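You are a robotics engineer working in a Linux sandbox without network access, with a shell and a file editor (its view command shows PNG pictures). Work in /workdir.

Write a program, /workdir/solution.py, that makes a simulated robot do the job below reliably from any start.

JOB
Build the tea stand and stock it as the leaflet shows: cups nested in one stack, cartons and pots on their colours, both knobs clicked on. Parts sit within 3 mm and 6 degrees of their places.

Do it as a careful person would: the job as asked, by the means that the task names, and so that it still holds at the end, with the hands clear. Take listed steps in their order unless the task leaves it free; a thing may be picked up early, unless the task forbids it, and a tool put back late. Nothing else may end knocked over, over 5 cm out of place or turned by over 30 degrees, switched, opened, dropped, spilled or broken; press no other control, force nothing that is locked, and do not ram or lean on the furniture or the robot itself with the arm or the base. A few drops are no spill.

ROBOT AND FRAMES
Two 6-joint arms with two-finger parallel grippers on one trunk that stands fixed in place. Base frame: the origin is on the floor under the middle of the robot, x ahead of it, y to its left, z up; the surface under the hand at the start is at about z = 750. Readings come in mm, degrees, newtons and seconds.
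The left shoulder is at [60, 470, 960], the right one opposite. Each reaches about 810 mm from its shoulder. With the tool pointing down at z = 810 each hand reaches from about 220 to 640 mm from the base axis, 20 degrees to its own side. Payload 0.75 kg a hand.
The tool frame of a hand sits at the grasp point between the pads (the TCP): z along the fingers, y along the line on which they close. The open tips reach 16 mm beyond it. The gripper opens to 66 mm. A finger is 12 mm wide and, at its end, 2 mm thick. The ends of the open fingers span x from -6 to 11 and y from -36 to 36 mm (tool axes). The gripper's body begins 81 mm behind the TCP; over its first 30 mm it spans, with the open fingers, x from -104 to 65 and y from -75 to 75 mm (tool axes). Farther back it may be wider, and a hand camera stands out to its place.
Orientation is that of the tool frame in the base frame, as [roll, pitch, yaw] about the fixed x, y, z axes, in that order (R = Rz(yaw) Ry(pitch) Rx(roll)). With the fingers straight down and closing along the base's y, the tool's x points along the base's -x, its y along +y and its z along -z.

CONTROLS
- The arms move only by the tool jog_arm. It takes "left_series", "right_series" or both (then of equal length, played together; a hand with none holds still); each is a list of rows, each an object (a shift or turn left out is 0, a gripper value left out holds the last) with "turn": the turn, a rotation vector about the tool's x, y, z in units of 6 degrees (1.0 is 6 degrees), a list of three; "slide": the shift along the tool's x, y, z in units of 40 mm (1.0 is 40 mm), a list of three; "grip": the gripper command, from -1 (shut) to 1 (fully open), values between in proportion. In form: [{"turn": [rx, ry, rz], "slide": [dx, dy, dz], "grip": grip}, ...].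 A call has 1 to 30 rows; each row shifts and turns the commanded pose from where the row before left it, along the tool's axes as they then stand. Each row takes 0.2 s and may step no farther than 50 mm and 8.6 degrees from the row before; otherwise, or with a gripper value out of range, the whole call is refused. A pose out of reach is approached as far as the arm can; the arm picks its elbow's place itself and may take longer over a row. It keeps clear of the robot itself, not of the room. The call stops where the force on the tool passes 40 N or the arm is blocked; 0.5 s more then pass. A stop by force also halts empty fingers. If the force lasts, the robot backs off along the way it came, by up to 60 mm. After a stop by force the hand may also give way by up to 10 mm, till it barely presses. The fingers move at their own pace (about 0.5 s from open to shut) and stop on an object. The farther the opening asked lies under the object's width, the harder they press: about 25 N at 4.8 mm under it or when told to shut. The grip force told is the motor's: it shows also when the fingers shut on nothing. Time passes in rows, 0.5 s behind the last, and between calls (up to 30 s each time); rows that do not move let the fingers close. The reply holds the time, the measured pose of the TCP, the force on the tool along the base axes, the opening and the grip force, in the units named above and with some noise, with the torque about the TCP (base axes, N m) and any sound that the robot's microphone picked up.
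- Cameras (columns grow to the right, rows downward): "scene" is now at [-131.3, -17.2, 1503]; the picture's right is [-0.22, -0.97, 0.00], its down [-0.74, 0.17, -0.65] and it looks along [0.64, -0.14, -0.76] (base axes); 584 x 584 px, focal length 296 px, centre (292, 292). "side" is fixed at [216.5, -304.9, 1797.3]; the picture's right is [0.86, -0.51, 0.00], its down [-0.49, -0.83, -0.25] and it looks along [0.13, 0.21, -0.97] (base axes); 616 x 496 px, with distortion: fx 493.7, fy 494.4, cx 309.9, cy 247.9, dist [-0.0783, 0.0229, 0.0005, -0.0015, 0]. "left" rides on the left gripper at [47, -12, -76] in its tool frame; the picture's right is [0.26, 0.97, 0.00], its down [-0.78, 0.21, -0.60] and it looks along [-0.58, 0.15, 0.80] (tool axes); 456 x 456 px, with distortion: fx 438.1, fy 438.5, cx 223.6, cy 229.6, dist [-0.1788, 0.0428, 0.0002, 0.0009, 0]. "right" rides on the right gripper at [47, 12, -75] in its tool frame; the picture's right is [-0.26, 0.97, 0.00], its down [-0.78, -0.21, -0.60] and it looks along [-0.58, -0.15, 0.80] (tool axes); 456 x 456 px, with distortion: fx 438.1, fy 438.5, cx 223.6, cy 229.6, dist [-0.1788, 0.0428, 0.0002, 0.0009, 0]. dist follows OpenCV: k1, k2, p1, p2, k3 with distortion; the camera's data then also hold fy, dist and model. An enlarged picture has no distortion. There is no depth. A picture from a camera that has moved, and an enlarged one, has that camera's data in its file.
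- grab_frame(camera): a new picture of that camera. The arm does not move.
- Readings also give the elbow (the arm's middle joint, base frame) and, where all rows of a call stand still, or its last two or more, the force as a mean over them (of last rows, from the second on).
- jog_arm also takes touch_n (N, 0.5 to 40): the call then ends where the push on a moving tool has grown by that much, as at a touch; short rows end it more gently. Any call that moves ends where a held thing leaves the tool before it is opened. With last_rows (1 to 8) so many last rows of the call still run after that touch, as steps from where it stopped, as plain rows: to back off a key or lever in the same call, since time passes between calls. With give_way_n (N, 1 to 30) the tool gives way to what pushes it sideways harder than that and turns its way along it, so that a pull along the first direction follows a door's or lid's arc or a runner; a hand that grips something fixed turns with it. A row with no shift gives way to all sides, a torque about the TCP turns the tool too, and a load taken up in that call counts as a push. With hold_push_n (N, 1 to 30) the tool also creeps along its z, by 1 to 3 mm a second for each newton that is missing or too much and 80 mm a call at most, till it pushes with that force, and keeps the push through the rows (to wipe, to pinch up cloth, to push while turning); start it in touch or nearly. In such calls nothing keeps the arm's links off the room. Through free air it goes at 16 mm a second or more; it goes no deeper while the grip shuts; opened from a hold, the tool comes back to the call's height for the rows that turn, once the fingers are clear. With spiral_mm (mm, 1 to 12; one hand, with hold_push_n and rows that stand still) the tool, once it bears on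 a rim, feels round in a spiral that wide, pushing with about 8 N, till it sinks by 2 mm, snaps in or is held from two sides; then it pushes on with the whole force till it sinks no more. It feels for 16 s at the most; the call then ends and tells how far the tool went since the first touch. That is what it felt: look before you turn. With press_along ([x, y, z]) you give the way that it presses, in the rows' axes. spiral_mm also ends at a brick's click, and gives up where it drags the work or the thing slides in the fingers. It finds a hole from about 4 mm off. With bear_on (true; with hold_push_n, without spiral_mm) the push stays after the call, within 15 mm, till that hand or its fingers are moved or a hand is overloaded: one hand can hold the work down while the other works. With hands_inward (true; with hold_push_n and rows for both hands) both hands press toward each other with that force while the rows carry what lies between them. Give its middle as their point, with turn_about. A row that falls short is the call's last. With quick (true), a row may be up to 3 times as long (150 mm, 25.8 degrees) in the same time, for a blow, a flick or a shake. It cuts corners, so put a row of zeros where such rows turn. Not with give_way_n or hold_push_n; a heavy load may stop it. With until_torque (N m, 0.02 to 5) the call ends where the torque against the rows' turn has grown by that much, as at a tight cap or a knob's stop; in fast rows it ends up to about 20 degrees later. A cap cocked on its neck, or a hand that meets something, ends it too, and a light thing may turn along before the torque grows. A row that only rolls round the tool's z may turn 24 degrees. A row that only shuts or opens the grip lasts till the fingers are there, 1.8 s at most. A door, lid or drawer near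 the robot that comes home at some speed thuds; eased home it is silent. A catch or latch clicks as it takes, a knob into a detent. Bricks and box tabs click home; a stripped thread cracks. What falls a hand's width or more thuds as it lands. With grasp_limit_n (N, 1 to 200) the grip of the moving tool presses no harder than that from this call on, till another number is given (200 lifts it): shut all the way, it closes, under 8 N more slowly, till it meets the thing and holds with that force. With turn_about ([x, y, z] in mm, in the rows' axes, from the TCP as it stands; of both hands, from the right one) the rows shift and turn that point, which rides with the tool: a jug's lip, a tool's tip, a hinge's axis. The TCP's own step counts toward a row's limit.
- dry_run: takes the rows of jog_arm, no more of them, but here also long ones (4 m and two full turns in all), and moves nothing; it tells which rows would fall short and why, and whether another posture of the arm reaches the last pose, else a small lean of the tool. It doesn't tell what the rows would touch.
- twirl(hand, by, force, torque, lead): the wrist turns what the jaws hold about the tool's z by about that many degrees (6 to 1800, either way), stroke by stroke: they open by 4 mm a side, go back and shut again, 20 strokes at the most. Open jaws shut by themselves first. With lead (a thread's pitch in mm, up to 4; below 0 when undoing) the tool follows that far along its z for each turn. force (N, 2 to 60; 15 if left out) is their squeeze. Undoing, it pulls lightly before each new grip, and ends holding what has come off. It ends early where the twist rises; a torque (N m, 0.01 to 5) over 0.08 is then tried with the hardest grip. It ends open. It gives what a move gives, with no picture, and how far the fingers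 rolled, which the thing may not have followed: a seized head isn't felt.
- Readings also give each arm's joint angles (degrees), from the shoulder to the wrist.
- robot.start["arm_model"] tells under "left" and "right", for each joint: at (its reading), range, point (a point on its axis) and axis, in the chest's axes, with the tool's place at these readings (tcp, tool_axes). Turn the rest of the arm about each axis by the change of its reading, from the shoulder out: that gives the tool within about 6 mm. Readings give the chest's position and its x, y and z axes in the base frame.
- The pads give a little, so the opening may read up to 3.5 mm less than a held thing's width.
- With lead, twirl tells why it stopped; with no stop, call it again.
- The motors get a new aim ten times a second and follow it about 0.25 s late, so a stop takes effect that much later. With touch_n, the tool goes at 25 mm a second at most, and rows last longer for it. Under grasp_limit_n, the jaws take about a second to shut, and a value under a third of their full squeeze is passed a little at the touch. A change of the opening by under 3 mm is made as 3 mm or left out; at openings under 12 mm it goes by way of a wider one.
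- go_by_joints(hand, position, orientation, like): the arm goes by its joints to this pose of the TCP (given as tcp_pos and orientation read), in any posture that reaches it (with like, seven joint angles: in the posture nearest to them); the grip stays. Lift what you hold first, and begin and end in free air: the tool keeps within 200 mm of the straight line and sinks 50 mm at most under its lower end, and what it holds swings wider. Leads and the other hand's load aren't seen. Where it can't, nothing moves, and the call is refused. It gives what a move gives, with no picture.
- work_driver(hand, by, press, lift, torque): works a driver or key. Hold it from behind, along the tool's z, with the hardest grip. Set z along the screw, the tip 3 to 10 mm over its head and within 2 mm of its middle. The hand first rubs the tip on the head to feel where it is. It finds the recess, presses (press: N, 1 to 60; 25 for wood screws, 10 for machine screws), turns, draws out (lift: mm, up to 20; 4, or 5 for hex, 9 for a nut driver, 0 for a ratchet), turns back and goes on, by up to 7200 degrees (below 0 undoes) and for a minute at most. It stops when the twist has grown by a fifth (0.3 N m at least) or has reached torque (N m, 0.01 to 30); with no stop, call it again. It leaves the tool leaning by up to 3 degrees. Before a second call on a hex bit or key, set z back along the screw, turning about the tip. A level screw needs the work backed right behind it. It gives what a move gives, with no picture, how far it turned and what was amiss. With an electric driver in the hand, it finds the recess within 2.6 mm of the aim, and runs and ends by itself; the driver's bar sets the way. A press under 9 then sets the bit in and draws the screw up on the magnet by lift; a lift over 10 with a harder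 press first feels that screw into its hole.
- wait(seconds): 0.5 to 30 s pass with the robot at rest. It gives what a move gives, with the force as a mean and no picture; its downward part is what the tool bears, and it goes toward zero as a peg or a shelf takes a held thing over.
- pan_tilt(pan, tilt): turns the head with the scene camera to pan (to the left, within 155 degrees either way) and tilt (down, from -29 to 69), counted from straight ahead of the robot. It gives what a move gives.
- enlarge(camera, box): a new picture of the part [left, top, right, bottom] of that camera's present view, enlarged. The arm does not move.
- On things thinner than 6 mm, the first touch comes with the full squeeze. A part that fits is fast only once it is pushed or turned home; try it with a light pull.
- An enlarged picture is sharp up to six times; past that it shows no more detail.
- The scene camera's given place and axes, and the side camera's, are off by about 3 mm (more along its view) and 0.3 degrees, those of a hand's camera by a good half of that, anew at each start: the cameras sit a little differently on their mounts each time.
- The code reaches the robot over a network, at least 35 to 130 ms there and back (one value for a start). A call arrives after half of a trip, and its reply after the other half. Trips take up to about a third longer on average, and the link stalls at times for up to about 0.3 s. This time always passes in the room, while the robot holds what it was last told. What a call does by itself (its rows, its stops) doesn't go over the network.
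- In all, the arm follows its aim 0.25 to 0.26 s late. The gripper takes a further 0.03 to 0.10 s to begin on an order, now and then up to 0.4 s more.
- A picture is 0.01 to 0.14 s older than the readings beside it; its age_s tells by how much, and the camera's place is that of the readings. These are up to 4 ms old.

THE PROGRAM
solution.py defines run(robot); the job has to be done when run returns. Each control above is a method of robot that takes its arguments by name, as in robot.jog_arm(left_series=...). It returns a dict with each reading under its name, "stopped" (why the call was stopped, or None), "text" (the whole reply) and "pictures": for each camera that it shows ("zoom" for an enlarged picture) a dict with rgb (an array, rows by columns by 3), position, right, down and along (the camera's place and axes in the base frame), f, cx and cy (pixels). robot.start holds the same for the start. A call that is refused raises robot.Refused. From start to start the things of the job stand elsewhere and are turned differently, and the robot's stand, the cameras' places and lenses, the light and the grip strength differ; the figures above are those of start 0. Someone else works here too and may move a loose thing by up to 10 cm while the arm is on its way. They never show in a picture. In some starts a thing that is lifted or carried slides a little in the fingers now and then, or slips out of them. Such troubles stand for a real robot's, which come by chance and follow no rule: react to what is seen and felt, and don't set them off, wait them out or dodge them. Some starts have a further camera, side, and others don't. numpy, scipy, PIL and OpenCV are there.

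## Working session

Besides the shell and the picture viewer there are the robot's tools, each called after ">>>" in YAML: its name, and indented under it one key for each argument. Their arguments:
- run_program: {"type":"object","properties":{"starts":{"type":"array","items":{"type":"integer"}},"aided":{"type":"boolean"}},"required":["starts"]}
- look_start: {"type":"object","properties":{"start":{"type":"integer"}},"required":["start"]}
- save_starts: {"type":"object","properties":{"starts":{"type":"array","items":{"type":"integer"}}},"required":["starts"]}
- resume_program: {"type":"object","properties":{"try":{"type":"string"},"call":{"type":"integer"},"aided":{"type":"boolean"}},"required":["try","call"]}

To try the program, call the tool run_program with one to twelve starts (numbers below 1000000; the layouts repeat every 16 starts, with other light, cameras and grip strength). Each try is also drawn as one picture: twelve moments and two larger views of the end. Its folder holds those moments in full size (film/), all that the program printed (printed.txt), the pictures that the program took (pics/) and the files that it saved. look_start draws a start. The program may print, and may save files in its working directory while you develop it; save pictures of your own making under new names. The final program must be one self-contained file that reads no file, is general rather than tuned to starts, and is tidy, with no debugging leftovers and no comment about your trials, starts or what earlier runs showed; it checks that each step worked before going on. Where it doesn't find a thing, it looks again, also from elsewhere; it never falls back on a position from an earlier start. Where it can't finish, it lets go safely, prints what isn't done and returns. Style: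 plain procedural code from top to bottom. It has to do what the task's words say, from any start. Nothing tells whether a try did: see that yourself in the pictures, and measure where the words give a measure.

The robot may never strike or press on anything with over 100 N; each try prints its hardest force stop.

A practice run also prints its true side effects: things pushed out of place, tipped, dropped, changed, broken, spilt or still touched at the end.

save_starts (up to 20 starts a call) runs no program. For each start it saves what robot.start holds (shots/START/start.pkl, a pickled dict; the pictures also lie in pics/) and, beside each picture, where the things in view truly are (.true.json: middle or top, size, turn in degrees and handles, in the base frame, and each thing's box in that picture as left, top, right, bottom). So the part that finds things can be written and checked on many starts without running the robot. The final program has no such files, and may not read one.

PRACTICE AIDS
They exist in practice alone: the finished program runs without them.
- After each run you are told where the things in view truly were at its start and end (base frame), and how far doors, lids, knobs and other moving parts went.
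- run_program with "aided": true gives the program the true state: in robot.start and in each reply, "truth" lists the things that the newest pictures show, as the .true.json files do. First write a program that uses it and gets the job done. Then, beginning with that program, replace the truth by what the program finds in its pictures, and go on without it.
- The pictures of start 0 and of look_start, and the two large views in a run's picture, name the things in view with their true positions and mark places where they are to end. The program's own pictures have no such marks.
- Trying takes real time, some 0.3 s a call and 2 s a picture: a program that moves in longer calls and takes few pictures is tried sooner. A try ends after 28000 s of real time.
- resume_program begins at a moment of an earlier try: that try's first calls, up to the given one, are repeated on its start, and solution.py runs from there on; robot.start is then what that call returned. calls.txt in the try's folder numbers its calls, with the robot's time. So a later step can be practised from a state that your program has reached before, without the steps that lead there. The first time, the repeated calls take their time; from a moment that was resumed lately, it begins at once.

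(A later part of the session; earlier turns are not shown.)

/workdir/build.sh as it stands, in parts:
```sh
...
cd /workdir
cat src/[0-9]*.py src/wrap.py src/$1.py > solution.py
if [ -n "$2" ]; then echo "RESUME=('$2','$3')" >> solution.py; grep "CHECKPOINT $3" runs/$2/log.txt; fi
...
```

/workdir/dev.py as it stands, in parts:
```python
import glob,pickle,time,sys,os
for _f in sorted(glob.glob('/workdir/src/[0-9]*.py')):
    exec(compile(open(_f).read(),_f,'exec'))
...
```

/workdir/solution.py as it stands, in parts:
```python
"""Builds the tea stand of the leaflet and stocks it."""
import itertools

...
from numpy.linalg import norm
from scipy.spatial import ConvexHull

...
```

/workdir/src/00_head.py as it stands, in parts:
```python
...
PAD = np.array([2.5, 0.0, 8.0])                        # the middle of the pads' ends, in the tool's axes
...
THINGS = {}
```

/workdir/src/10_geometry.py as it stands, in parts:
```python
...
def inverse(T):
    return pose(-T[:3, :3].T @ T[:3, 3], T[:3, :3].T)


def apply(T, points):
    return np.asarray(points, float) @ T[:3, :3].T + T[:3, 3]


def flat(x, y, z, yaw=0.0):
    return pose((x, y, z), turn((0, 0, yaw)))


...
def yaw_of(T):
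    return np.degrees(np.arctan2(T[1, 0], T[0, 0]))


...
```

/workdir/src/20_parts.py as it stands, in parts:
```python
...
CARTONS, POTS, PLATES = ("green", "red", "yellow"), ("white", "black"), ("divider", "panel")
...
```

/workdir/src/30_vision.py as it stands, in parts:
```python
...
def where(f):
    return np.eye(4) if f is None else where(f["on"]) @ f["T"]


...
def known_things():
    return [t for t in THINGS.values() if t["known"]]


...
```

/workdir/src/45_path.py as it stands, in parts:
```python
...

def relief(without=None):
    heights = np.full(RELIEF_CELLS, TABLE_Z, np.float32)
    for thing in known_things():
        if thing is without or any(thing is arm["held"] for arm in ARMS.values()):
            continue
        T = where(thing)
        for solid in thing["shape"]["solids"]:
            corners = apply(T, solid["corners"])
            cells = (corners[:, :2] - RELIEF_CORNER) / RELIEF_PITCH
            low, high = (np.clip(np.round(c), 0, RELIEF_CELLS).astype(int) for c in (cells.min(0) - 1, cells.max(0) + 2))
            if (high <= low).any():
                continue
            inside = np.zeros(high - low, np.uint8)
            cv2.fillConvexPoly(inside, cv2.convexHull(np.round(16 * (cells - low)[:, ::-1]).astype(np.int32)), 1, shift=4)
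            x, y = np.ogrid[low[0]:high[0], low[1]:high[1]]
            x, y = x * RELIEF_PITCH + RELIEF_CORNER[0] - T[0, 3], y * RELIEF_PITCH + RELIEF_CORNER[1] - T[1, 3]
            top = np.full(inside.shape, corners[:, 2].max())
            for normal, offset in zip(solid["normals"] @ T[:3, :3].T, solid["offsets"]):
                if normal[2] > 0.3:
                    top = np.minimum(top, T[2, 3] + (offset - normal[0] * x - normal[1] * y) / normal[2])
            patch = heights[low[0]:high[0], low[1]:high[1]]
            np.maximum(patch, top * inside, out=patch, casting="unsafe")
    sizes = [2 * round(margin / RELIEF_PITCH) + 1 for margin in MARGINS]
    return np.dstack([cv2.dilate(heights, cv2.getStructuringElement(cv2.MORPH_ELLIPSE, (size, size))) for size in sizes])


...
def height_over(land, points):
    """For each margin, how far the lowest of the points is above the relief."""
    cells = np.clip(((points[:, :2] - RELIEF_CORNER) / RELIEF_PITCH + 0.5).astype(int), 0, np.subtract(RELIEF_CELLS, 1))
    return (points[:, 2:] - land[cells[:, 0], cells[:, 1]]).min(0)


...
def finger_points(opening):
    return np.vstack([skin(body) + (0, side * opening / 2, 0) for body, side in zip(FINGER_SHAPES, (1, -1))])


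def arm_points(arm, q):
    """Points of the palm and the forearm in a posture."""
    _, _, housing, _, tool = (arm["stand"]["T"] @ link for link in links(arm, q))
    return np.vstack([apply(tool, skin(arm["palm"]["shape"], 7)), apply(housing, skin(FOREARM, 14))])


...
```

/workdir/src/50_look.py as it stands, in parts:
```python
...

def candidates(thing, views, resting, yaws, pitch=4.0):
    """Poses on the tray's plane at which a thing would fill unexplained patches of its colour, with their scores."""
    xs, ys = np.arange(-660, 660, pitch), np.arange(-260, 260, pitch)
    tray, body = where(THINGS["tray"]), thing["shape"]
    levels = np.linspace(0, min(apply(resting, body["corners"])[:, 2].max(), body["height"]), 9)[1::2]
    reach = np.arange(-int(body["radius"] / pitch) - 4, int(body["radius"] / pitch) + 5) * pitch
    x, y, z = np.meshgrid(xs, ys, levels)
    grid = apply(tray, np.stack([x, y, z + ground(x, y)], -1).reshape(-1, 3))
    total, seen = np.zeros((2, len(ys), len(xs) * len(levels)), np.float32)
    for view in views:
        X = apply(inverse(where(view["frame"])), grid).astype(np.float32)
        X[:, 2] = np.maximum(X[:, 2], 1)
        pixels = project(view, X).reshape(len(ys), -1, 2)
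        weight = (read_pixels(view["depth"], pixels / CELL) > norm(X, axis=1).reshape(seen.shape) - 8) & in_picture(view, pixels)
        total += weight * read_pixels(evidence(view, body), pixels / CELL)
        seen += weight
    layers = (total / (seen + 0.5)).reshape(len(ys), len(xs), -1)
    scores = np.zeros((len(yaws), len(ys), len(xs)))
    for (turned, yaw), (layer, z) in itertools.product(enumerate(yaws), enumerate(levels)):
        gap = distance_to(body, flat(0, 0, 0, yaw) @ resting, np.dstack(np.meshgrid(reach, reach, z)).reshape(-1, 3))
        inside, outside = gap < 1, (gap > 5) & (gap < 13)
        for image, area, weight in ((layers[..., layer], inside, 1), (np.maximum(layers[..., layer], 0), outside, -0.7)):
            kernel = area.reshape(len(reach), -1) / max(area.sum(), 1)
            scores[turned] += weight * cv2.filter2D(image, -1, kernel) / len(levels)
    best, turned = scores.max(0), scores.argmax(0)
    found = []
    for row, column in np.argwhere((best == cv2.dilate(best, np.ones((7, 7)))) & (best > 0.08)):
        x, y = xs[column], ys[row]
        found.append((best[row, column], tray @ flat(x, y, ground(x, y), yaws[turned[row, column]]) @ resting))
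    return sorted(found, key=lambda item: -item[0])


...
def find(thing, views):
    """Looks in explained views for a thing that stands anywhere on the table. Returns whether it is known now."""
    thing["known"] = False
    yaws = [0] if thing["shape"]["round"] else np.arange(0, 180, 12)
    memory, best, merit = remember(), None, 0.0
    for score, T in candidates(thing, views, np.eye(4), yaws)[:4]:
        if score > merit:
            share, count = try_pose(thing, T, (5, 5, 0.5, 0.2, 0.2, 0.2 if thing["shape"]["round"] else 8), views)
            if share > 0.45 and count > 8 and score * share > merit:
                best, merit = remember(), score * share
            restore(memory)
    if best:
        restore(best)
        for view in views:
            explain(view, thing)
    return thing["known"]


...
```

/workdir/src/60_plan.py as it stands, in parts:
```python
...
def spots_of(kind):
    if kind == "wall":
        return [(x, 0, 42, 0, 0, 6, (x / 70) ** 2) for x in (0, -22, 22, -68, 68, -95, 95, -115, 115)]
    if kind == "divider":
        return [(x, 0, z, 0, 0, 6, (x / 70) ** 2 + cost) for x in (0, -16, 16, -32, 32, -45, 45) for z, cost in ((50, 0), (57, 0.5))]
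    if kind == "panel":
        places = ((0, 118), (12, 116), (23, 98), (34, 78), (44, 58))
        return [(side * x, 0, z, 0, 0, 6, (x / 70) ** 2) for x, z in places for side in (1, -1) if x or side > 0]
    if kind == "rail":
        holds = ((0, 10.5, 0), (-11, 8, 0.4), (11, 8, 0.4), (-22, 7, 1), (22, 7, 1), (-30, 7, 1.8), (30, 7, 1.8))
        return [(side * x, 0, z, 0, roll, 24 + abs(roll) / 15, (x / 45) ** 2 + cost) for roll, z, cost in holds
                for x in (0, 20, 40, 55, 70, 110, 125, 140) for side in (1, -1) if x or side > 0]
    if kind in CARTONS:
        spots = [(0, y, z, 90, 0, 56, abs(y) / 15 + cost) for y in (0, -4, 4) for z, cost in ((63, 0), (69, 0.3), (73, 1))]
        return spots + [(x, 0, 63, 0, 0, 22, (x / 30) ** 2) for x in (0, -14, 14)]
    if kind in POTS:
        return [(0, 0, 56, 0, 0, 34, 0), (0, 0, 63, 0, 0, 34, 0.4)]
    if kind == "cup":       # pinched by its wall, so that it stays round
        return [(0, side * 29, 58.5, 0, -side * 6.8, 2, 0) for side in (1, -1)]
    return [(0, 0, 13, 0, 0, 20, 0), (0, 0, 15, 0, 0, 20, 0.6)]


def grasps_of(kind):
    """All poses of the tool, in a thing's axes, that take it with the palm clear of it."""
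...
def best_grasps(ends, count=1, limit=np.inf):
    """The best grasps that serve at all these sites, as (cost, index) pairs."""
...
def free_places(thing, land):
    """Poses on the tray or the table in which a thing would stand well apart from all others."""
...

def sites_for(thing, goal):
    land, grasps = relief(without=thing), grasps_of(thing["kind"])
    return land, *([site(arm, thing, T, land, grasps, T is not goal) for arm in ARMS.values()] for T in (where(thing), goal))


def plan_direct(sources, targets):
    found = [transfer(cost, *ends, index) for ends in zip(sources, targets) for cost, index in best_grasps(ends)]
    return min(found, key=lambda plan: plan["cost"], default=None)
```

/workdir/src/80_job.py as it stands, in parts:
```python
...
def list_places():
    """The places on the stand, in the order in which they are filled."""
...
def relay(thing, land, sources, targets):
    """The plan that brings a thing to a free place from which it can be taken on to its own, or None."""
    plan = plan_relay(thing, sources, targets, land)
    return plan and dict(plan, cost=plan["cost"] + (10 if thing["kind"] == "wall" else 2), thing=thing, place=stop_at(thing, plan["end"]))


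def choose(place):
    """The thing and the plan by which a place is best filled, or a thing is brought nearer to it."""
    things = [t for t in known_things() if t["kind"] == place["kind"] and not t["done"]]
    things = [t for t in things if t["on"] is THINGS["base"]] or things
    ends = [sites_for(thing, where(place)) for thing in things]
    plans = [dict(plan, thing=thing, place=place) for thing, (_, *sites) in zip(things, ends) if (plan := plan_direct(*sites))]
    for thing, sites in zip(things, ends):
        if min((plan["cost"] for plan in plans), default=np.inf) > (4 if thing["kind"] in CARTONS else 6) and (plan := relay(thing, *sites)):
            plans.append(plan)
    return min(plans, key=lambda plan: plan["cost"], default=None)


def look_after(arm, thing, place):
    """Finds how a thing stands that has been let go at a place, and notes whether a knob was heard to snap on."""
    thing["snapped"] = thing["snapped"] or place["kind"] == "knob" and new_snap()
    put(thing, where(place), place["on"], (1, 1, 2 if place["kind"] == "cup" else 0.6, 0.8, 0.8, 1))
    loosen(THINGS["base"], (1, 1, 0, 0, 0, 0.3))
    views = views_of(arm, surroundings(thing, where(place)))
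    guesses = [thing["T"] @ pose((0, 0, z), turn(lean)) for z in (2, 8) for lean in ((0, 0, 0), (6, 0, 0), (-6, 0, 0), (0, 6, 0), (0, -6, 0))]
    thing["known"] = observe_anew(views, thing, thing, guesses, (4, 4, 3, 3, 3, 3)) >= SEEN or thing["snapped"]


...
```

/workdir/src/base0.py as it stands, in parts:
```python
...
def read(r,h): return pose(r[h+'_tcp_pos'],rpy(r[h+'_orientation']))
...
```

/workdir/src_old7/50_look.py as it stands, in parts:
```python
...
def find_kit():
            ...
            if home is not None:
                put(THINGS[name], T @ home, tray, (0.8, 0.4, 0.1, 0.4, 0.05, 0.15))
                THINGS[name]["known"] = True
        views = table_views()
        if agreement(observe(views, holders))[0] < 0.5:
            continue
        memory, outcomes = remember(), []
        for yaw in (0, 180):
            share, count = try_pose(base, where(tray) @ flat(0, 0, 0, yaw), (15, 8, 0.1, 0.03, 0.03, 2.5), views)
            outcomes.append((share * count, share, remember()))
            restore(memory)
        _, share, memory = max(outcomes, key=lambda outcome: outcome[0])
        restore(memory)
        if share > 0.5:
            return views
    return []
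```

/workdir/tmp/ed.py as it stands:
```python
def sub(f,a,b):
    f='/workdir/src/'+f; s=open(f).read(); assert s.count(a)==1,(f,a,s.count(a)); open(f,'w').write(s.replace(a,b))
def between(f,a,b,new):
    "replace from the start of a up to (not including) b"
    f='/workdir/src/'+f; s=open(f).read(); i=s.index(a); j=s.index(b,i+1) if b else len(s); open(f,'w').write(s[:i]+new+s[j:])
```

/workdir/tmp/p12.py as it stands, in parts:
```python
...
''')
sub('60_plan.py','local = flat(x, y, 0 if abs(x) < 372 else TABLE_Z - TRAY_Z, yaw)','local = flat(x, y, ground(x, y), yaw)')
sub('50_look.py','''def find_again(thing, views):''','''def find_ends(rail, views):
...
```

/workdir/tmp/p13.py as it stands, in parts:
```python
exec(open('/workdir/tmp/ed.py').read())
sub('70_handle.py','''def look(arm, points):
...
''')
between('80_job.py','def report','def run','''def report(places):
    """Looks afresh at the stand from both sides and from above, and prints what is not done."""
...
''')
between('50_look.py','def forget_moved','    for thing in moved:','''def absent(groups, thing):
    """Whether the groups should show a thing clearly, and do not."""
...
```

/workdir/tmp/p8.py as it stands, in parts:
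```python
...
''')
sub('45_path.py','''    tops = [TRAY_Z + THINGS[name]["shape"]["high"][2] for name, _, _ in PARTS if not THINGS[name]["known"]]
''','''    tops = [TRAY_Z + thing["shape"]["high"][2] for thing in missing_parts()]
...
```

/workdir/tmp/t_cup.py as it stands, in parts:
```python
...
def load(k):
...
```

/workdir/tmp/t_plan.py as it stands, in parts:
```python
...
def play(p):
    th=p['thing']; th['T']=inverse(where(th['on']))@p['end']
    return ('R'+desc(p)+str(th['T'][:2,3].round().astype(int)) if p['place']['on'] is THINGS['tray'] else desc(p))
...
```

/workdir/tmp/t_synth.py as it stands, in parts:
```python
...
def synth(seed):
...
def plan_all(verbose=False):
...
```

```bash
cd /workdir && export OMP_NUM_THREADS=1 OPENBLAS_NUM_THREADS=1 && cp -r src src_old9 && python - <<'EOF'
exec(open('/workdir/tmp/ed.py').read())
sub('60_plan.py',"return [(0, 0, 13, 0, 0, 20, 0), (0, 0, 15, 0, 0, 20, 0.6)]","return [(0, 0, z, 0, 0, 20, cost) for z, cost in ((13, 0), (15, 0.6), (18, 2.5))]")
EOF
cat > tmp/t_kn.py <<'EOF'
exec(open('/workdir/tmp/t_synth.py').read().split("if __name__=='__main__':\n    for seed")[0])
for seed in map(int,sys.argv[1:]):
    print(synth(seed)); print(' '.join(plan_all(True)))
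EOF
python tmp/t_kn.py 10 46 5 & python tmp/t_kn.py 41 66; wait
```

```text
41 69 (564,18) flip
park:NONE wall:l4.9@-115,42/45 wall:l0.5@-22,42/30 divi:Rr4.2@-45,50/8[ 110 -146]l0.7@0,50/38 divi:r4.4@-45,57/23 yell:Rr9.4@0,63/8[  45 -120]l7.2@0,73/45 red:r6.1@0,73/60 gree:NONE blac:Rr2.1@0,56/8[  45 -120]l0.1@0,56/23 whit:Rr4.2@0,56/8[  45 -120]l2.2@0,63/45 cup:Rl2.2@0,58/7[   0 -120]r0.2@0,58/16 cup:l5.2@0,59/53 cup:l5.1@0,58/60 cup:l5.0@0,58/53 cup:l5.0@0,59/60 pane:Rr2.8@-12,116/30[ 110 -146]l0.4@-12,116/38 pane:r0.7@-12,116/23 rail:l13.1@140,7/37 knob:Rl4.4@0,13/23[   0 -120]r1.2@0,13/23 knob:l2.0@0,13/38
66 70 (561,2) flip
park:NONE wall:l8.4@-115,42/38 wall:l1.1@-68,42/23 divi:Rr4.3@-32,57/30[-110 -146]l0.8@0,50/38 divi:r4.1@-32,57/30 yell:Rr9.6@0,63/7[  45 -120]l7.5@0,73/45 red:r5.5@0,73/60 gree:NONE blac:Rr2.2@0,56/8[  45 -120]l0.2@0,56/23 whit:Rr5.5@0,56/8[  45 -120]l3.5@0,63/45 cup:Rl2.2@0,58/7[   0 -120]r0.2@0,58/16 cup:l5.3@0,59/53 cup:l5.0@0,58/60 cup:l4.9@0,58/60 cup:l4.9@0,59/60 pane:Rr2.8@-12,116/38[-110 -146]l0.2@-12,116/23 pane:r0.7@-12,116/23 rail:r15.6@140,7/43 knob:Rl4.2@0,13/8[ -45 -120]r1.4@0,13/30 knob:NONE
10 76 (565,-104)
park:Rr10.0@-55,7/31[540 120] wall:r1.9@-68,42/30 wall:r0.3@0,42/15 divi:r1.8@-16,50/30 divi:r4.8@-32,57/30 gree:r1.5@0,69/45 red:r2.5@0,73/38 yell:r2.3@0,73/30 whit:r0.7@0,56/23 blac:r0.4@0,56/15 cup:l1.0@0,58/38 cup:r1.6@0,58/38 cup:l1.7@0,58/38 cup:l1.9@0,58/38 cup:l2.0@0,58/45 pane:r2.9@34,78/68 pane:r0.1@0,118/15 rail:r2.6@40,10/30 knob:Rl4.6@0,13/30[ -45 -120]r1.0@0,13/15 knob:l6.9@0,18/45
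46 76 (559,-133)
park:Rr9.1@20,7/31[450 120] wall:r1.1@-22,42/38 wall:r0.2@0,42/8 divi:r1.7@-16,50/30 divi:r3.4@-45,57/23 gree:r1.2@0,69/38 red:r1.7@0,69/30 yell:r2.8@0,69/22 whit:r0.6@0,56/15 blac:r0.4@0,56/15 cup:r1.1@0,58/31 cup:r1.7@0,58/38 cup:l2.0@0,58/45 cup:l2.0@0,58/45 cup:l2.1@0,58/45 pane:Rr3.4@-12,116/30[-110 -146]r1.0@34,78/45 pane:r0.0@0,118/8 rail:r1.9@20,10/30 knob:Rl4.9@0,13/38[-180 -120]r1.4@0,13/30 knob:l6.8@0,18/45
5 69 (548,27)
park:Rl16.4@-110,7/31[-450  120] wall:l3.1@-68,42/45 wall:l0.3@-22,42/23 divi:Rr3.8@-45,50/8[ 110 -146]l0.3@0,50/30 divi:r5.2@-32,57/38 gree:Rr5.9@0,63/8[  45 -120]l3.7@0,73/45 red:r4.8@0,73/60 yell:NONE whit:r0.9@0,56/30 blac:r0.4@0,56/23 cup:l0.0@0,58/10 cup:l0.5@0,58/7 cup:l0.5@0,58/7 cup:l0.6@0,58/10 cup:l0.7@0,58/16 pane:Rr3.1@-12,116/30[ 110 -146]l0.6@-34,78/30 pane:r0.2@0,118/30 rail:l3.2@40,10/38 knob:Rl4.3@0,13/15[   0 -120]r1.2@0,13/23 knob:l1.8@0,13/38
```

```bash
cd /workdir && export OMP_NUM_THREADS=1 OPENBLAS_NUM_THREADS=1 && cat > tmp/t_map.py <<'EOF'
exec(open('/workdir/tmp/t_synth.py').read().split("if __name__=='__main__':\n    for seed")[0])
seed=int(sys.argv[1])
for x in (530,540,550,560,570):
    row=[]
    for y in range(-90,91,20):
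        synth(seed); THINGS['tray']['T']=flat(x,y,755,-90); THINGS['base']['T']=np.eye(4)
        places=list_places(); txt=''
        for place in places[:7]:
            th=next(t for t in known_things() if t['kind']==place['kind'] and not t['done'])
            if place['kind'] in CARTONS:
                land,so,ta=sites_for(th,where(place))
                c=min([c for e in ta for c,i in best_grasps([e])],default=99)
                txt+='%2d'%min(c,99) if c<99 else ' X'
            th['T']=inverse(where(th['on']))@where(place); th['done']=True
        row.append(txt)
    print(x,' | '.join(row),flush=True)
EOF
echo "y: -90..90"; python tmp/t_map.py 5 > tmp/m1.txt & python tmp/t_map.py 6 > tmp/m2.txt; wait; cat tmp/m1.txt tmp/m2.txt; python - <<'EOF'
import pickle
s=pickle.load(open('/workdir/shots/0/start.pkl','rb')); print(s['arm_model']['left']['range'], s['arm_model']['left']['at'])
EOF
```

```text
y: -90..90
530  1 1 1 |  1 1 1 |  1 1 1 |  1 1 2 |  2 1 2 |  2 1 3 |  2 2 2 |  1 2 3 |  1 2 2 |  1 2 2
540  1 1 1 |  1 1 2 |  1 1 1 |  2 1 2 |  2 1 3 |  3 2 3 |  2 2 3 |  1 2 3 |  1 2 2 |  1 2 2
550  1 1 1 |  1 1 2 |  1 1 2 |  2 1 3 |  3 2 3 |  3 3 5 |  3 3 4 |  2 2 4 |  1 2 2 |  2 2 2
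560  1 1 2 |  1 1 2 |  2 1 3 |  2 2 3 |  4 3 5 |  5 4 6 |  3 3 4 |  2 3 3 |  2 2 3 |  2 2 2
570  1 1 2 |  2 1 3 |  2 2 3 |  4 3 4 |  X 4 X |  X 6 X |  5 4 5 |  2 3 4 |  3 3 3 |  2 2 3
530  1 1 1 |  1 1 1 |  1 1 1 |  1 1 2 |  2 1 2 |  2 1 3 |  2 2 2 |  1 2 2 |  1 2 2 |  1 1 2
540  1 1 1 |  1 1 2 |  1 1 1 |  2 1 2 |  2 1 3 |  3 2 3 |  2 2 3 |  1 2 3 |  1 2 2 |  1 2 2
550  1 1 1 |  1 1 2 |  1 1 2 |  2 1 3 |  3 2 3 |  3 3 5 |  3 3 4 |  2 2 4 |  1 2 2 |  2 2 2
560  1 1 2 |  1 1 2 |  2 1 3 |  2 2 3 |  4 3 5 |  4 4 6 |  3 3 4 |  2 3 3 |  2 2 3 |  2 2 2
570  1 1 2 |  2 1 3 |  2 2 3 |  4 3 4 |  X 4 X |  X 5 X |  5 4 5 |  2 3 4 |  3 2 3 |  2 2 3
[[-175.0, 175.0], [-104.0, 70.0], [0.0, 0.0], [2.0, 178.0], [-175.0, 175.0], [-105.0, 126.0], [-175.0, 175.0]] [62.28, 28.16, 0.0, 53.19, 0.08, 100.02, 61.92]
```

```bash
cd /workdir && export OMP_NUM_THREADS=1 OPENBLAS_NUM_THREADS=1 && cat > tmp/t_y.py <<'EOF'
exec(open('/workdir/tmp/t_synth.py').read().split("if __name__=='__main__':\n    for seed")[0])
seed=int(sys.argv[1]); kind=sys.argv[2]
print(synth(seed), where(THINGS['base'])[:3,3], yaw_of(where(THINGS['base'])))
places=list_places()
rail=THINGS['rail']; p=relay(rail,*sites_for(rail,where(places[-3])))
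if p: play(p)
for place in places:
    th=next(t for t in known_things() if t['kind']==place['kind'] and not t['done'])
    if place['kind']==kind:
        land,so,ta=sites_for(th,where(place))
        for nm,ends in (('src',so),('tgt',ta)):
            for e in ends:
                print(nm,e['arm']['name'],np.isfinite(e['bounds']).any(1).sum(),[(round(c,1),apply(e['grasps'][i]['T'],PAD).round().tolist(),e['grasps'][i]['width'],round(np.degrees(np.arccos(-e['grasps'][i]['T'][2,2])))) for c,i in best_grasps([e],14)])
        print(len(free_places(th,land)))
        for e in ta:
            for i in np.flatnonzero(np.isfinite(e['bounds']).any(1)):
                g=e['grasps'][i]
                if g['width']<50: continue
                for tw in np.flatnonzero(np.isfinite(e['bounds'][i])):
                    fingers = np.vstack([finger_points(o) for o in np.linspace(g['width'], g['release'], 3)])
                    print('   ',e['arm']['name'],'lean',round(np.degrees(np.arccos(-g['T'][2,2]))),apply(g['T'],PAD).round(),tw,e['bounds'][i,tw].round(1),e['q'][i,tw].round(),'fing',height_over(land,apply(e['poses'][i,tw],fingers)).round(1),'arm',height_over(land,arm_points(e['arm'],e['q'][i,tw])).round(1))
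        break
    th['T']=inverse(where(th['on']))@where(place); th['done']=True
EOF
python tmp/t_y.py 5 yellow | cut -c1-400 | head -60
```

```text
5 69 (548,27) [548.55  27.75 755.  ] -90.64259585973558
src left 0 []
src right 228 [(np.float64(0.0), [0.0, 0.0, 63.0], 22, 0), (np.float64(0.0), [0.0, 0.0, 63.0], 22, 7), (np.float64(0.0), [0.0, 0.0, 63.0], 22, 8), (np.float64(0.1), [0.0, 0.0, 63.0], 22, 15), (np.float64(0.1), [0.0, 0.0, 63.0], 22, 15), (np.float64(0.2), [14.0, 0.0, 63.0], 22, 0), (np.float64(0.2), [-14.0, 0.0, 63.0], 22, 0), (np.float64(0.2), [-14.0, 0.0, 63.0], 22, 7), (np.float64(0.2), [14.0, 0
tgt left 77 []
tgt right 83 []
280
    left lean 68 [ 0.  0. 63.] 1 0.7 [-30.  73.  43. -80.  55. 107.] fing [-16.6 -19.4 -20.6 -22.4] arm [  9.4   2.9  -6.7 -22.1]
    left lean 60 [ 0.  0. 63.] 1 0.6 [-31.  72.  40. -68.  54.  97.] fing [-14.5 -17.7 -19.6 -22.5] arm [16.9  9.7  2.6 -8.7]
    left lean 52 [ 0.  0. 63.] 1 1.1 [-32.  72.  36. -56.  55.  86.] fing [-12.5 -15.8 -19.8 -23.9] arm [20.  15.1 13.5  4. ]
    left lean 52 [ 0.  0. 63.] 0 0.9 [-32.  72.  37. -57.  55. -93.] fing [-14.3 -16.9 -18.8 -21.8] arm [ 19.1  17.7   9.5 -19. ]
    left lean 60 [ 0.  0. 63.] 0 0.5 [-30.  72.  41. -69.  54. -82.] fing [-16.9 -18.8 -19.9 -21.7] arm [ 10.2  10.2   1.8 -37.8]
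    left lean 68 [ 0.  0. 63.] 0 0.7 [-29.  73.  43. -80.  55. -73.] fing [-19.6 -20.7 -21.  -21.5] arm [ -7.9  -7.9  -7.9 -55.9]
    left lean 68 [ 0.  0. 69.] 1 0.6 [-30.  72.  43. -79.  55. 106.] fing [-10.6 -13.4 -14.6 -16.4] arm [ 15.4   8.9  -0.7 -16.1]
    left lean 60 [ 0.  0. 69.] 1 0.5 [-31.  71.  40. -68.  54.  96.] fing [ -8.5 -11.7 -13.6 -16.5] arm [22.9 15.7  8.6 -2.7]
    left lean 52 [ 0.  0. 69.] 1 1.3 [-32.  71.  36. -56.  55.  85.] fing [ -6.5  -9.8 -13.8 -17.9] arm [26.  21.1 19.5 10. ]
    left lean 52 [ 0.  0. 69.] 0 1.0 [-32.  71.  37. -56.  55. -94.] fing [ -8.3 -10.9 -12.8 -15.8] arm [ 25.1  23.7  15.5 -13. ]
    left lean 60 [ 0.  0. 69.] 0 0.5 [-30.  71.  41. -68.  54. -83.] fing [-10.9 -12.8 -13.9 -15.7] arm [ 16.2  16.2   7.8 -31.8]
    left lean 68 [ 0.  0. 69.] 0 0.6 [-29.  73.  43. -80.  55. -73.] fing [-13.6 -14.7 -15.  -15.5] arm [ -1.9  -1.9  -1.9 -49.9]
    left lean 68 [ 0.  0. 73.] 1 0.6 [-30.  72.  43. -79.  56. 106.] fing [ -6.6  -9.4 -10.6 -12.4] arm [ 19.4  12.9   3.3 -12.1]
    left lean 60 [ 0.  0. 73.] 1 0.5 [-31.  71.  40. -68.  54.  96.] fing [ -4.5  -7.7  -9.6 -12.5] arm [26.9 19.7 12.6  1.3]
    left lean 52 [ 0.  0. 73.] 1 1.3 [-32.  71.  35. -55.  55.  85.] fing [ -2.5  -5.8  -9.8 -13.9] arm [30.  25.1 23.5 14. ]
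    left lean 52 [ 0.  0. 73.] 0 1.0 [-32.  71.  36. -56.  55. -94.] fing [ -4.3  -6.9  -8.8 -11.8] arm [29.1 27.7 19.5 -9. ]
    left lean 60 [ 0.  0. 73.] 0 0.5 [-30.  71.  41. -68.  54. -84.] fing [ -6.9  -8.8  -9.9 -11.7] arm [ 20.2  20.2  11.8 -27.8]
    left lean 68 [ 0.  0. 73.] 0 0.6 [-29.  72.  43. -79.  56. -74.] fing [ -9.6 -10.7 -11.  -11.5] arm [  2.1   2.1   2.1 -45.9]
    left lean 68 [ 0. -4. 63.] 1 0.7 [-29.  73.  44. -80.  56. 107.] fing [-17.1 -19.4 -21.2 -22.9] arm [  9.4   9.4   2.3 -22.1]
    left lean 60 [ 0. -4. 63.] 1 0.5 [-30.  71.  41. -68.  54.  97.] fing [-15.5 -19.6 -21.5 -23.5] arm [20.6 16.9  7.9 -8.7]
    left lean 52 [ 0. -4. 63.] 1 0.9 [-32.  71.  37. -56.  55.  86.] fing [-13.8 -18.5 -21.2 -23.9] arm [26.6 21.7 15.1  5. ]
    left lean 52 [ 0. -4. 63.] 0 1.2 [-32.  72.  35. -56.  55. -94.] fing [-14.3 -16.3 -18.7 -20.8] arm [ 14.3  11.2   9.5 -19. ]
    left lean 60 [ 0. -4. 63.] 0 0.6 [-31.  73.  40. -68.  54. -83.] fing [-16.9 -18.5 -18.8 -21.1] arm [  8.7   3.5  -1.7 -37.8]
    left lean 68 [ 0. -4. 63.] 0 0.7 [-30.  74.  42. -80.  55. -73.] fing [-19.6 -20.3 -20.7 -21.3] arm [ -7.9  -7.9 -13.2 -55.9]
    left lean 68 [ 0. -4. 69.] 1 0.6 [-29.  72.  44. -79.  56. 107.] fing [-11.1 -13.4 -15.2 -16.9] arm [ 15.4  15.4   8.3 -16.1]
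    left lean 60 [ 0. -4. 69.] 1 0.5 [-30.  71.  41. -68.  54.  97.] fing [ -9.5 -13.6 -15.5 -17.5] arm [26.6 22.9 13.9 -2.7]
    left lean 52 [ 0. -4. 69.] 1 0.9 [-32.  71.  37. -56.  55.  86.] fing [ -7.8 -12.5 -15.2 -17.9] arm [32.6 27.7 21.1 11. ]
    left lean 52 [ 0. -4. 69.] 0 1.3 [-32.  72.  35. -56.  55. -95.] fing [ -8.3 -10.3 -12.7 -14.8] arm [ 20.3  17.2  15.5 -13. ]
    left lean 60 [ 0. -4. 69.] 0 0.5 [-31.  72.  40. -68.  54. -84.] fing [-10.9 -12.5 -12.8 -15.1] arm [ 14.7   9.5   4.3 -31.8]
    left lean 68 [ 0. -4. 69.] 0 0.7 [-30.  73.  42. -79.  55. -74.] fing [-13.6 -14.3 -14.7 -15.3] arm [ -1.9  -1.9  -7.2 -49.9]
    left lean 68 [ 0. -4. 73.] 1 0.5 [-29.  71.  44. -79.  56. 106.] fing [ -7.1  -9.4 -11.2 -12.9] arm [ 19.4  19.4  12.3 -12.1]
    left lean 60 [ 0. -4. 73.] 1 0.4 [-30.  70.  41. -68.  54.  96.] fing [ -5.5  -9.6 -11.5 -13.5] arm [30.6 26.9 17.9  1.3]
    left lean 52 [ 0. -4. 73.] 1 1.0 [-32.  70.  37. -56.  55.  85.] fing [ -3.8  -8.5 -11.2 -13.9] arm [36.6 31.7 25.1 15. ]
    left lean 52 [ 0. -4. 73.] 0 1.4 [-32.  71.  35. -56.  55. -95.] fing [ -4.3  -6.3  -8.7 -10.8] arm [24.3 21.2 19.5 -9. ]
    left lean 60 [ 0. -4. 73.] 0 0.5 [-31.  71.  40. -68.  54. -84.] fing [ -6.9  -8.5  -8.8 -11.1] arm [ 18.7  13.5   8.3 -27.8]
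    left lean 68 [ 0. -4. 73.] 0 0.6 [-30.  73.  42. -79.  55. -74.] fing [ -9.6 -10.3 -10.7 -11.3] arm [  2.1   2.1  -3.2 -45.9]
    left lean 68 [ 0.  4. 63.] 1 0.7 [-30.  74.  42. -79.  55. 106.] fing [ -9.9 -18.3 -19.4 -21.8] arm [  1.   -6.7  -8.6 -30.2]
    left lean 60 [ 0.  4. 63.] 1 0.6 [-31.  72.  39. -68.  54.  96.] fing [-11.  -15.7 -19.5 -21.5] arm [  7.2   2.6   2.6 -16.6]
    left lean 52 [ 0.  4. 63.] 1 1.6 [-32.  72.  34. -56.  55.  85.] fing [-12.1 -15.3 -19.9 -21.2] arm [15.6 13.5  8.3 -3.8]
    left lean 45 [ 0.  4. 63.] 0 3.5 [ -33.   72.   32.  -45.   58. -103.] fing [-11.6 -17.6 -20.4 -23.1] arm [29.  27.8 20.7  0.3]
    left lean 52 [ 0.  4. 63.] 0 0.7 [-31.  71.  38. -57.  54. -92.] fing [-14.3 -18.8 -20.8 -22.7] arm [ 27.5  21.   14.3 -19. ]
    left lean 60 [ 0.  4. 63.] 0 0.5 [-30.  72.  42. -69.  54. -82.] fing [-16.9 -19.9 -21.1 -22.2] arm [ 10.2  10.2   8.7 -37.8]
    left lean 68 [ 0.  4. 63.] 0 0.6 [-29.  73.  44. -80.  56. -72.] fing [-19.6 -20.7 -21.  -21.6] arm [ -7.9  -7.9  -7.9 -55.9]
    left lean 68 [ 0.  4. 69.] 1 0.7 [-30.  73.  42. -79.  55. 105.] fing [ -3.9 -12.3 -13.4 -15.8] arm [  7.   -0.7  -2.6 -24.2]
    left lean 60 [ 0.  4. 69.] 1 0.6 [-31.  72.  39. -67.  54.  95.] fing [ -5.   -9.7 -13.5 -15.5] arm [ 13.2   8.6   8.6 -10.6]
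    left lean 52 [ 0.  4. 69.] 1 1.7 [-32.  72.  34. -55.  55.  84.] fing [ -6.1  -9.3 -13.9 -15.2] arm [21.6 19.5 14.3  2.2]
    left lean 52 [ 0.  4. 69.] 0 0.7 [-31.  71.  38. -57.  55. -93.] fing [ -8.3 -12.8 -14.8 -16.7] arm [ 33.5  27.   20.3 -13. ]
    left lean 60 [ 0.  4. 69.] 0 0.4 [-30.  71.  42. -69.  54. -82.] fing [-10.9 -13.9 -15.1 -16.2] arm [ 16.2  16.2  14.7 -31.8]
    left lean 68 [ 0.  4. 69.] 0 0.6 [-29.  72.  44. -80.  56. -73.] fing [-13.6 -14.7 -15.  -15.6] arm [ -1.9  -1.9  -1.9 -49.9]
    left lean 68 [ 0.  4. 73.] 1 0.6 [-30.  72.  42. -79.  55. 105.] fing [  0.1  -8.3  -9.4 -11.8] arm [ 11.    3.3   1.4 -20.2]
    left lean 60 [ 0.  4. 73.] 1 0.5 [-31.  71.  39. -67.  54.  95.] fing [ -1.   -5.7  -9.5 -11.5] arm [17.2 12.6 12.6 -6.6]
    left lean 52 [ 0.  4. 73.] 1 1.8 [-32.  72.  34. -55.  55.  84.] fing [ -2.1  -5.3  -9.9 -11.2] arm [25.6 23.5 18.3  6.2]
    left lean 52 [ 0.  4. 73.] 0 0.7 [-31.  70.  38. -56.  55. -94.] fing [ -4.3  -8.8 -10.8 -12.7] arm [37.5 31.  24.3 -9. ]
    left lean 60 [ 0.  4. 73.] 0 0.4 [-30.  70.  42. -68.  54. -83.] fing [ -6.9  -9.9 -11.1 -12.2] arm [ 20.2  20.2  18.7 -27.8]
```

```bash
cd /workdir && export OMP_NUM_THREADS=1 OPENBLAS_NUM_THREADS=1 && cat > tmp/t_map.py <<'EOF'
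exec(open('/workdir/tmp/t_synth.py').read().split("if __name__=='__main__':\n    for seed")[0])
seed=int(sys.argv[1]); rev=int(sys.argv[2])
for x in (500,530,540,550,560,570):
    row=[]
    for y in range(-50,71,15):
        synth(seed); THINGS['tray']['T']=flat(x,y,755,-90.6); THINGS['base']['T']=np.eye(4)
        places=list_places(); txt=''
        if rev: places[4:7]=places[4:7][::-1]
        for place in places[:7]:
            th=next(t for t in known_things() if t['kind']==place['kind'] and not t['done'])
            if place['kind'] in CARTONS:
                land,so,ta=sites_for(th,where(place))
                c,a=min([(c,e['arm']['name'][0]) for e in ta for c,i in best_grasps([e])],default=(99,'-'))
                txt+=' %s%d'%(a,c) if c<99 else '  X'
            th['T']=inverse(where(th['on']))@where(place); th['done']=True
        row.append(txt)
    print(x,' |'.join(row),flush=True)
EOF
echo "y: -50..70 step 15"; python tmp/t_map.py 5 0 > tmp/m1.txt & python tmp/t_map.py 5 1 > tmp/m2.txt; wait; cat tmp/m1.txt; echo; cat tmp/m2.txt
```

```text
y: -50..70 step 15
500  r1 r1 r1 | r1 r1 r1 | r1 r1 r1 | r1 r1 r1 | r1 r1 r2 | l1 r1 l2 | l1 r1 l2 | l1 l1 l2 | l1 l1 l2
530  r1 r1 r1 | r1 r1 r2 | r1 r1 r2 | r2 r1 r2 | r2 r1 l3 | l2 r2 l3 | l2 l2 l2 | l1 l2 l2 | l1 l2 l2
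540  r1 r1 r2 | r1 r1 r2 | r2 r1 r2 | r2 r1 r3 | r3 r2 r4 | l2 l2 l3 | l2 l2 l3 | l2 l2 l2 | l1 l2 l2
550  r1 r1 r2 | r2 r1 r3 | r2 r1 r3 | r3 r2 r4 | l4 r3 r5 | l3 l3 l4 | l3 l2 l3 | l2 l2 l3 | l2 l2 l2
560  r2 r1 r3 | r2 r2 r3 | r3 r2 r4 | r5 r3 r5 | l6 r4 l7 | l4 l3 l4 | l3 l3 l4 | l3 l2 l3 | l2 l2 l3
570  r2 r2 r3 | r3 r2 r4 | r5 r3 r6 |  X r4  X |  X l6  X | l6 l5 l8 | l4 l4 l5 | l3 l3 l4 | l3 l3 l3

500  r1 r2 r2 | r1 l1 r2 | r1 l1 r2 | l1 l1 l2 | l1 l1 l1 | l1 l1 l1 | l1 l1 l1 | l1 l1 l1 | l1 l0 l1
530  r1 r2 r2 | r1 r2 r3 | r2 l2 r3 | l2 l1 l3 | l2 l1 l3 | l1 l1 l2 | l1 l1 l2 | l1 l1 l1 | l1 l1 l1
540  r2 r2 r2 | r2 r2 r3 | r2 r2 r3 | l3 l2 r3 | l2 l2 l3 | l2 l1 l3 | l1 l1 l2 | l1 l1 l2 | l1 l1 l1
550  r2 r2 r3 | r2 r3 r4 | r3 r3 r5 | r3 l3 l6 | l3 l2 l4 | l2 l2 l3 | l2 l1 l3 | l1 l1 l2 | l1 l1 l2
560  r3 r3 r3 | r3 r3 r4 | r4 r3 r4 | r5 r4 r6 | l5 l3 l6 | l3 l2 l4 | l2 l2 l3 | l2 l1 l3 | l2 l1 l2
570  r3 r3 r4 | r4 r3 r4 | r6 r5 r6 |  X r6  X |  X l5  X | l6 l4  X | l3 l2 l4 | l2 l2 l3 | l2 l1 l3
```

```bash
cd /workdir && export OMP_NUM_THREADS=1 OPENBLAS_NUM_THREADS=1 && python - <<'EOF'
exec(open('/workdir/tmp/ed.py').read())
sub('45_path.py','''def relief(without=None):
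    heights''','''def relief(without=None, slim=False):
    """With slim, cartons count as a little shorter, so that fingers may brush along their ends."""
    heights''')
sub('45_path.py','''corners = apply(T, solid["corners"])
            cells''','''corners = apply(T, solid["corners"] * ((0.88, 1, 1) if slim and thing["kind"] in CARTONS else 1))
            cells''')
sub('60_plan.py','''def sites_for(thing, goal):
    land, grasps = relief(without=thing), grasps_of(thing["kind"])''','''def sites_for(thing, goal, slim=False):
    """The relief without a thing, both arms' sites where it stands, and their sites at its goal."""
    land, grasps = relief(thing, slim), grasps_of(thing["kind"])''')
between('80_job.py','def choose(place):','def look_after(','''def choose(place, slim=False):
    """The thing and the plan by which a place is best filled, or a thing is brought nearer to it."""
    things = [t for t in known_things() if t["kind"] == place["kind"] and not t["done"]]
    things = [t for t in things if t["on"] is THINGS["base"]] or things
    ends = [sites_for(thing, where(place), slim) for thing in things]
    plans = [dict(plan, thing=thing, place=place) for thing, (_, *sites) in zip(things, ends) if (plan := plan_direct(*sites))]
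    good_enough = 4 if place["kind"] in CARTONS else 6
    for thing, sites in zip(things, ends):
        if all(plan["cost"] > good_enough for plan in plans) and (plan := relay(thing, *sites)):
            plans.append(plan)
    if not plans and not slim and place["kind"] in CARTONS:
        return choose(place, True)
    return min(plans, key=lambda plan: plan["cost"], default=None)


''')
sub('50_look.py','def candidates(thing, views, resting, yaws, pitch=4.0):','def candidates(thing, views, yaws, pitch=4.0):')
sub('50_look.py','np.linspace(0, min(apply(resting, body["corners"])[:, 2].max(), body["height"]), 9)[1::2]','np.linspace(0, body["height"], 9)[1::2]')
sub('50_look.py','flat(0, 0, 0, yaw) @ resting,','flat(0, 0, 0, yaw),')
sub('50_look.py','yaws[turned[row, column]]) @ resting))','yaws[turned[row, column]])))')
sub('50_look.py','candidates(thing, views, np.eye(4), yaws)','candidates(thing, views, yaws)')
EOF
grep -n "def look_after" -B6 -A2 src/80_job.py; python tmp/t_kn.py 5 & python tmp/t_kn.py 41; wait
```

```text
133-            plans.append(plan)
134-    if not plans and not slim and place["kind"] in CARTONS:
135-        return choose(place, True)
136-    return min(plans, key=lambda plan: plan["cost"], default=None)
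137-
138-
139:def look_after(arm, thing, place):
140-    """Finds how a thing stands that has been let go at a place, and notes whether a knob was heard to snap on."""
141-    thing["snapped"] = thing["snapped"] or place["kind"] == "knob" and new_snap()
5 69 (548,27)
park:Rl16.4@-110,7/31[-450  120] wall:l3.1@-68,42/45 wall:l0.3@-22,42/23 divi:Rr3.8@-45,50/8[ 110 -146]l0.3@0,50/30 divi:r5.2@-32,57/38 gree:Rr5.9@0,63/8[  45 -120]l3.7@0,73/45 red:r4.8@0,73/60 yell:Rr4.9@0,63/8[  45 -120]l2.8@0,69/60 whit:r0.9@0,56/30 blac:r0.4@0,56/23 cup:l0.0@0,58/10 cup:l0.5@0,58/7 cup:l0.5@0,58/7 cup:l0.6@0,58/10 cup:l0.7@0,58/16 pane:Rr3.1@-12,116/30[ 110 -146]l0.6@-34,78/30 pane:r0.2@0,118/30 rail:l3.2@40,10/38 knob:Rl4.3@0,13/15[   0 -120]r1.2@0,13/23 knob:l1.8@0,13/38
41 69 (564,18) flip
park:NONE wall:l4.9@-115,42/45 wall:l0.5@-22,42/30 divi:Rr4.2@-45,50/8[ 110 -146]l0.7@0,50/38 divi:r4.4@-45,57/23 yell:Rr9.4@0,63/8[  45 -120]l7.2@0,73/45 red:r6.1@0,73/60 gree:Rr10.4@0,63/8[  45 -120]l8.3@0,73/60 blac:Rr2.1@0,56/8[  45 -120]l0.1@0,56/23 whit:Rr4.2@0,56/8[  45 -120]l2.2@0,63/45 cup:Rl2.2@0,58/7[   0 -120]r0.2@0,58/16 cup:l5.2@0,59/53 cup:l5.1@0,58/60 cup:l5.0@0,58/53 cup:l5.0@0,59/60 pane:Rr2.8@-12,116/30[ 110 -146]l0.4@-12,116/38 pane:r0.7@-12,116/23 rail:l13.1@140,7/37 knob:Rl4.4@0,13/23[   0 -120]r1.2@0,13/23 knob:l2.0@0,13/38
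```

```bash
cd /workdir && cat > final.sh <<'EOF'
#!/bin/bash
cd /workdir
python - <<'PY'
import glob,re
text='\n\n\n'.join(open(f).read().strip('\n') for f in sorted(glob.glob('src/[0-9]*.py')))+'\n'
text=re.sub(r'\n{4,}','\n\n\n',text)
open('solution.py','w').write(text)
PY
python - <<'PY'
import ast,re,collections
src=open('/workdir/solution.py').read(); tree=ast.parse(src)
loads=collections.Counter(n.id for n in ast.walk(tree) if isinstance(n,ast.Name) and isinstance(n.ctx,ast.Load))
tops=[n.name for n in tree.body if isinstance(n,ast.FunctionDef)]+[x.id for n in tree.body if isinstance(n,ast.Assign) for t in n.targets for x in ast.walk(t) if isinstance(x,ast.Name) and isinstance(x.ctx,ast.Store)]
print('unused top:',[n for n in tops if not loads[n]],'dups',[n for n,c in collections.Counter(tops).items() if c>1])
import builtins
glob_names=set(tops)|set(dir(builtins))|{'np','cv2','norm','itertools','ConvexHull','name','body','radius','shading'}
for f in [n for n in tree.body if isinstance(n,ast.FunctionDef)]:
    st={x.id for x in ast.walk(f) if isinstance(x,ast.Name) and isinstance(x.ctx,ast.Store)}|{a.arg for x in ast.walk(f) if isinstance(x,ast.arguments) for a in x.args+x.kwonlyargs+[y for y in (x.vararg,x.kwarg) if y]}|{x.name for x in ast.walk(f) if isinstance(x,(ast.FunctionDef,ast.ExceptHandler)) and x is not f and x.name}
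    ld={x.id for x in ast.walk(f) if isinstance(x,ast.Name) and isinstance(x.ctx,ast.Load)}
    if st-ld-{'_'}: print(f.name,'unused',st-ld-{'_'})
    if ld-st-glob_names: print(f.name,'undefined',ld-st-glob_names)
    if (ld-st)&{'name','body','radius','shading'}: print(f.name,'leak',(ld-st)&{'name','body','radius','shading'})
    if st&set(tops): print(f.name,'shadows',st&set(tops))
L=src.split('\n'); print(len(L),'lines; longest',sorted(len(l) for l in L)[-5:], sum(len(l)>130 for l in L))
PY
EOF
chmod +x final.sh; ./final.sh; awk 'length>132{print FILENAME": "FNR": "length}' src/[0-9]*.py
```

```text
unused top: ['yaw_of', 'tilt_of'] dups []
crossing shadows {'rate'}
face_normals shadows {'around'}
cast shadows {'where'}
read_pixels shadows {'where'}
expected_edges shadows {'slack', 'run'}
side_by_side shadows {'block'}
search unused {'drift'}
strain shadows {'room'}
observe shadows {'rest'}
likeness shadows {'slack'}
spots_of shadows {'holds'}
2084 lines; longest [136, 137, 138, 139, 142] 19
src/50_look.py: 154: 137
src/60_plan.py: 9: 133
src/60_plan.py: 108: 134
src/60_plan.py: 118: 139
src/60_plan.py: 143: 136
src/70_handle.py: 256: 136
src/80_job.py: 121: 138
src/80_job.py: 145: 142
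src/80_job.py: 244: 134
```

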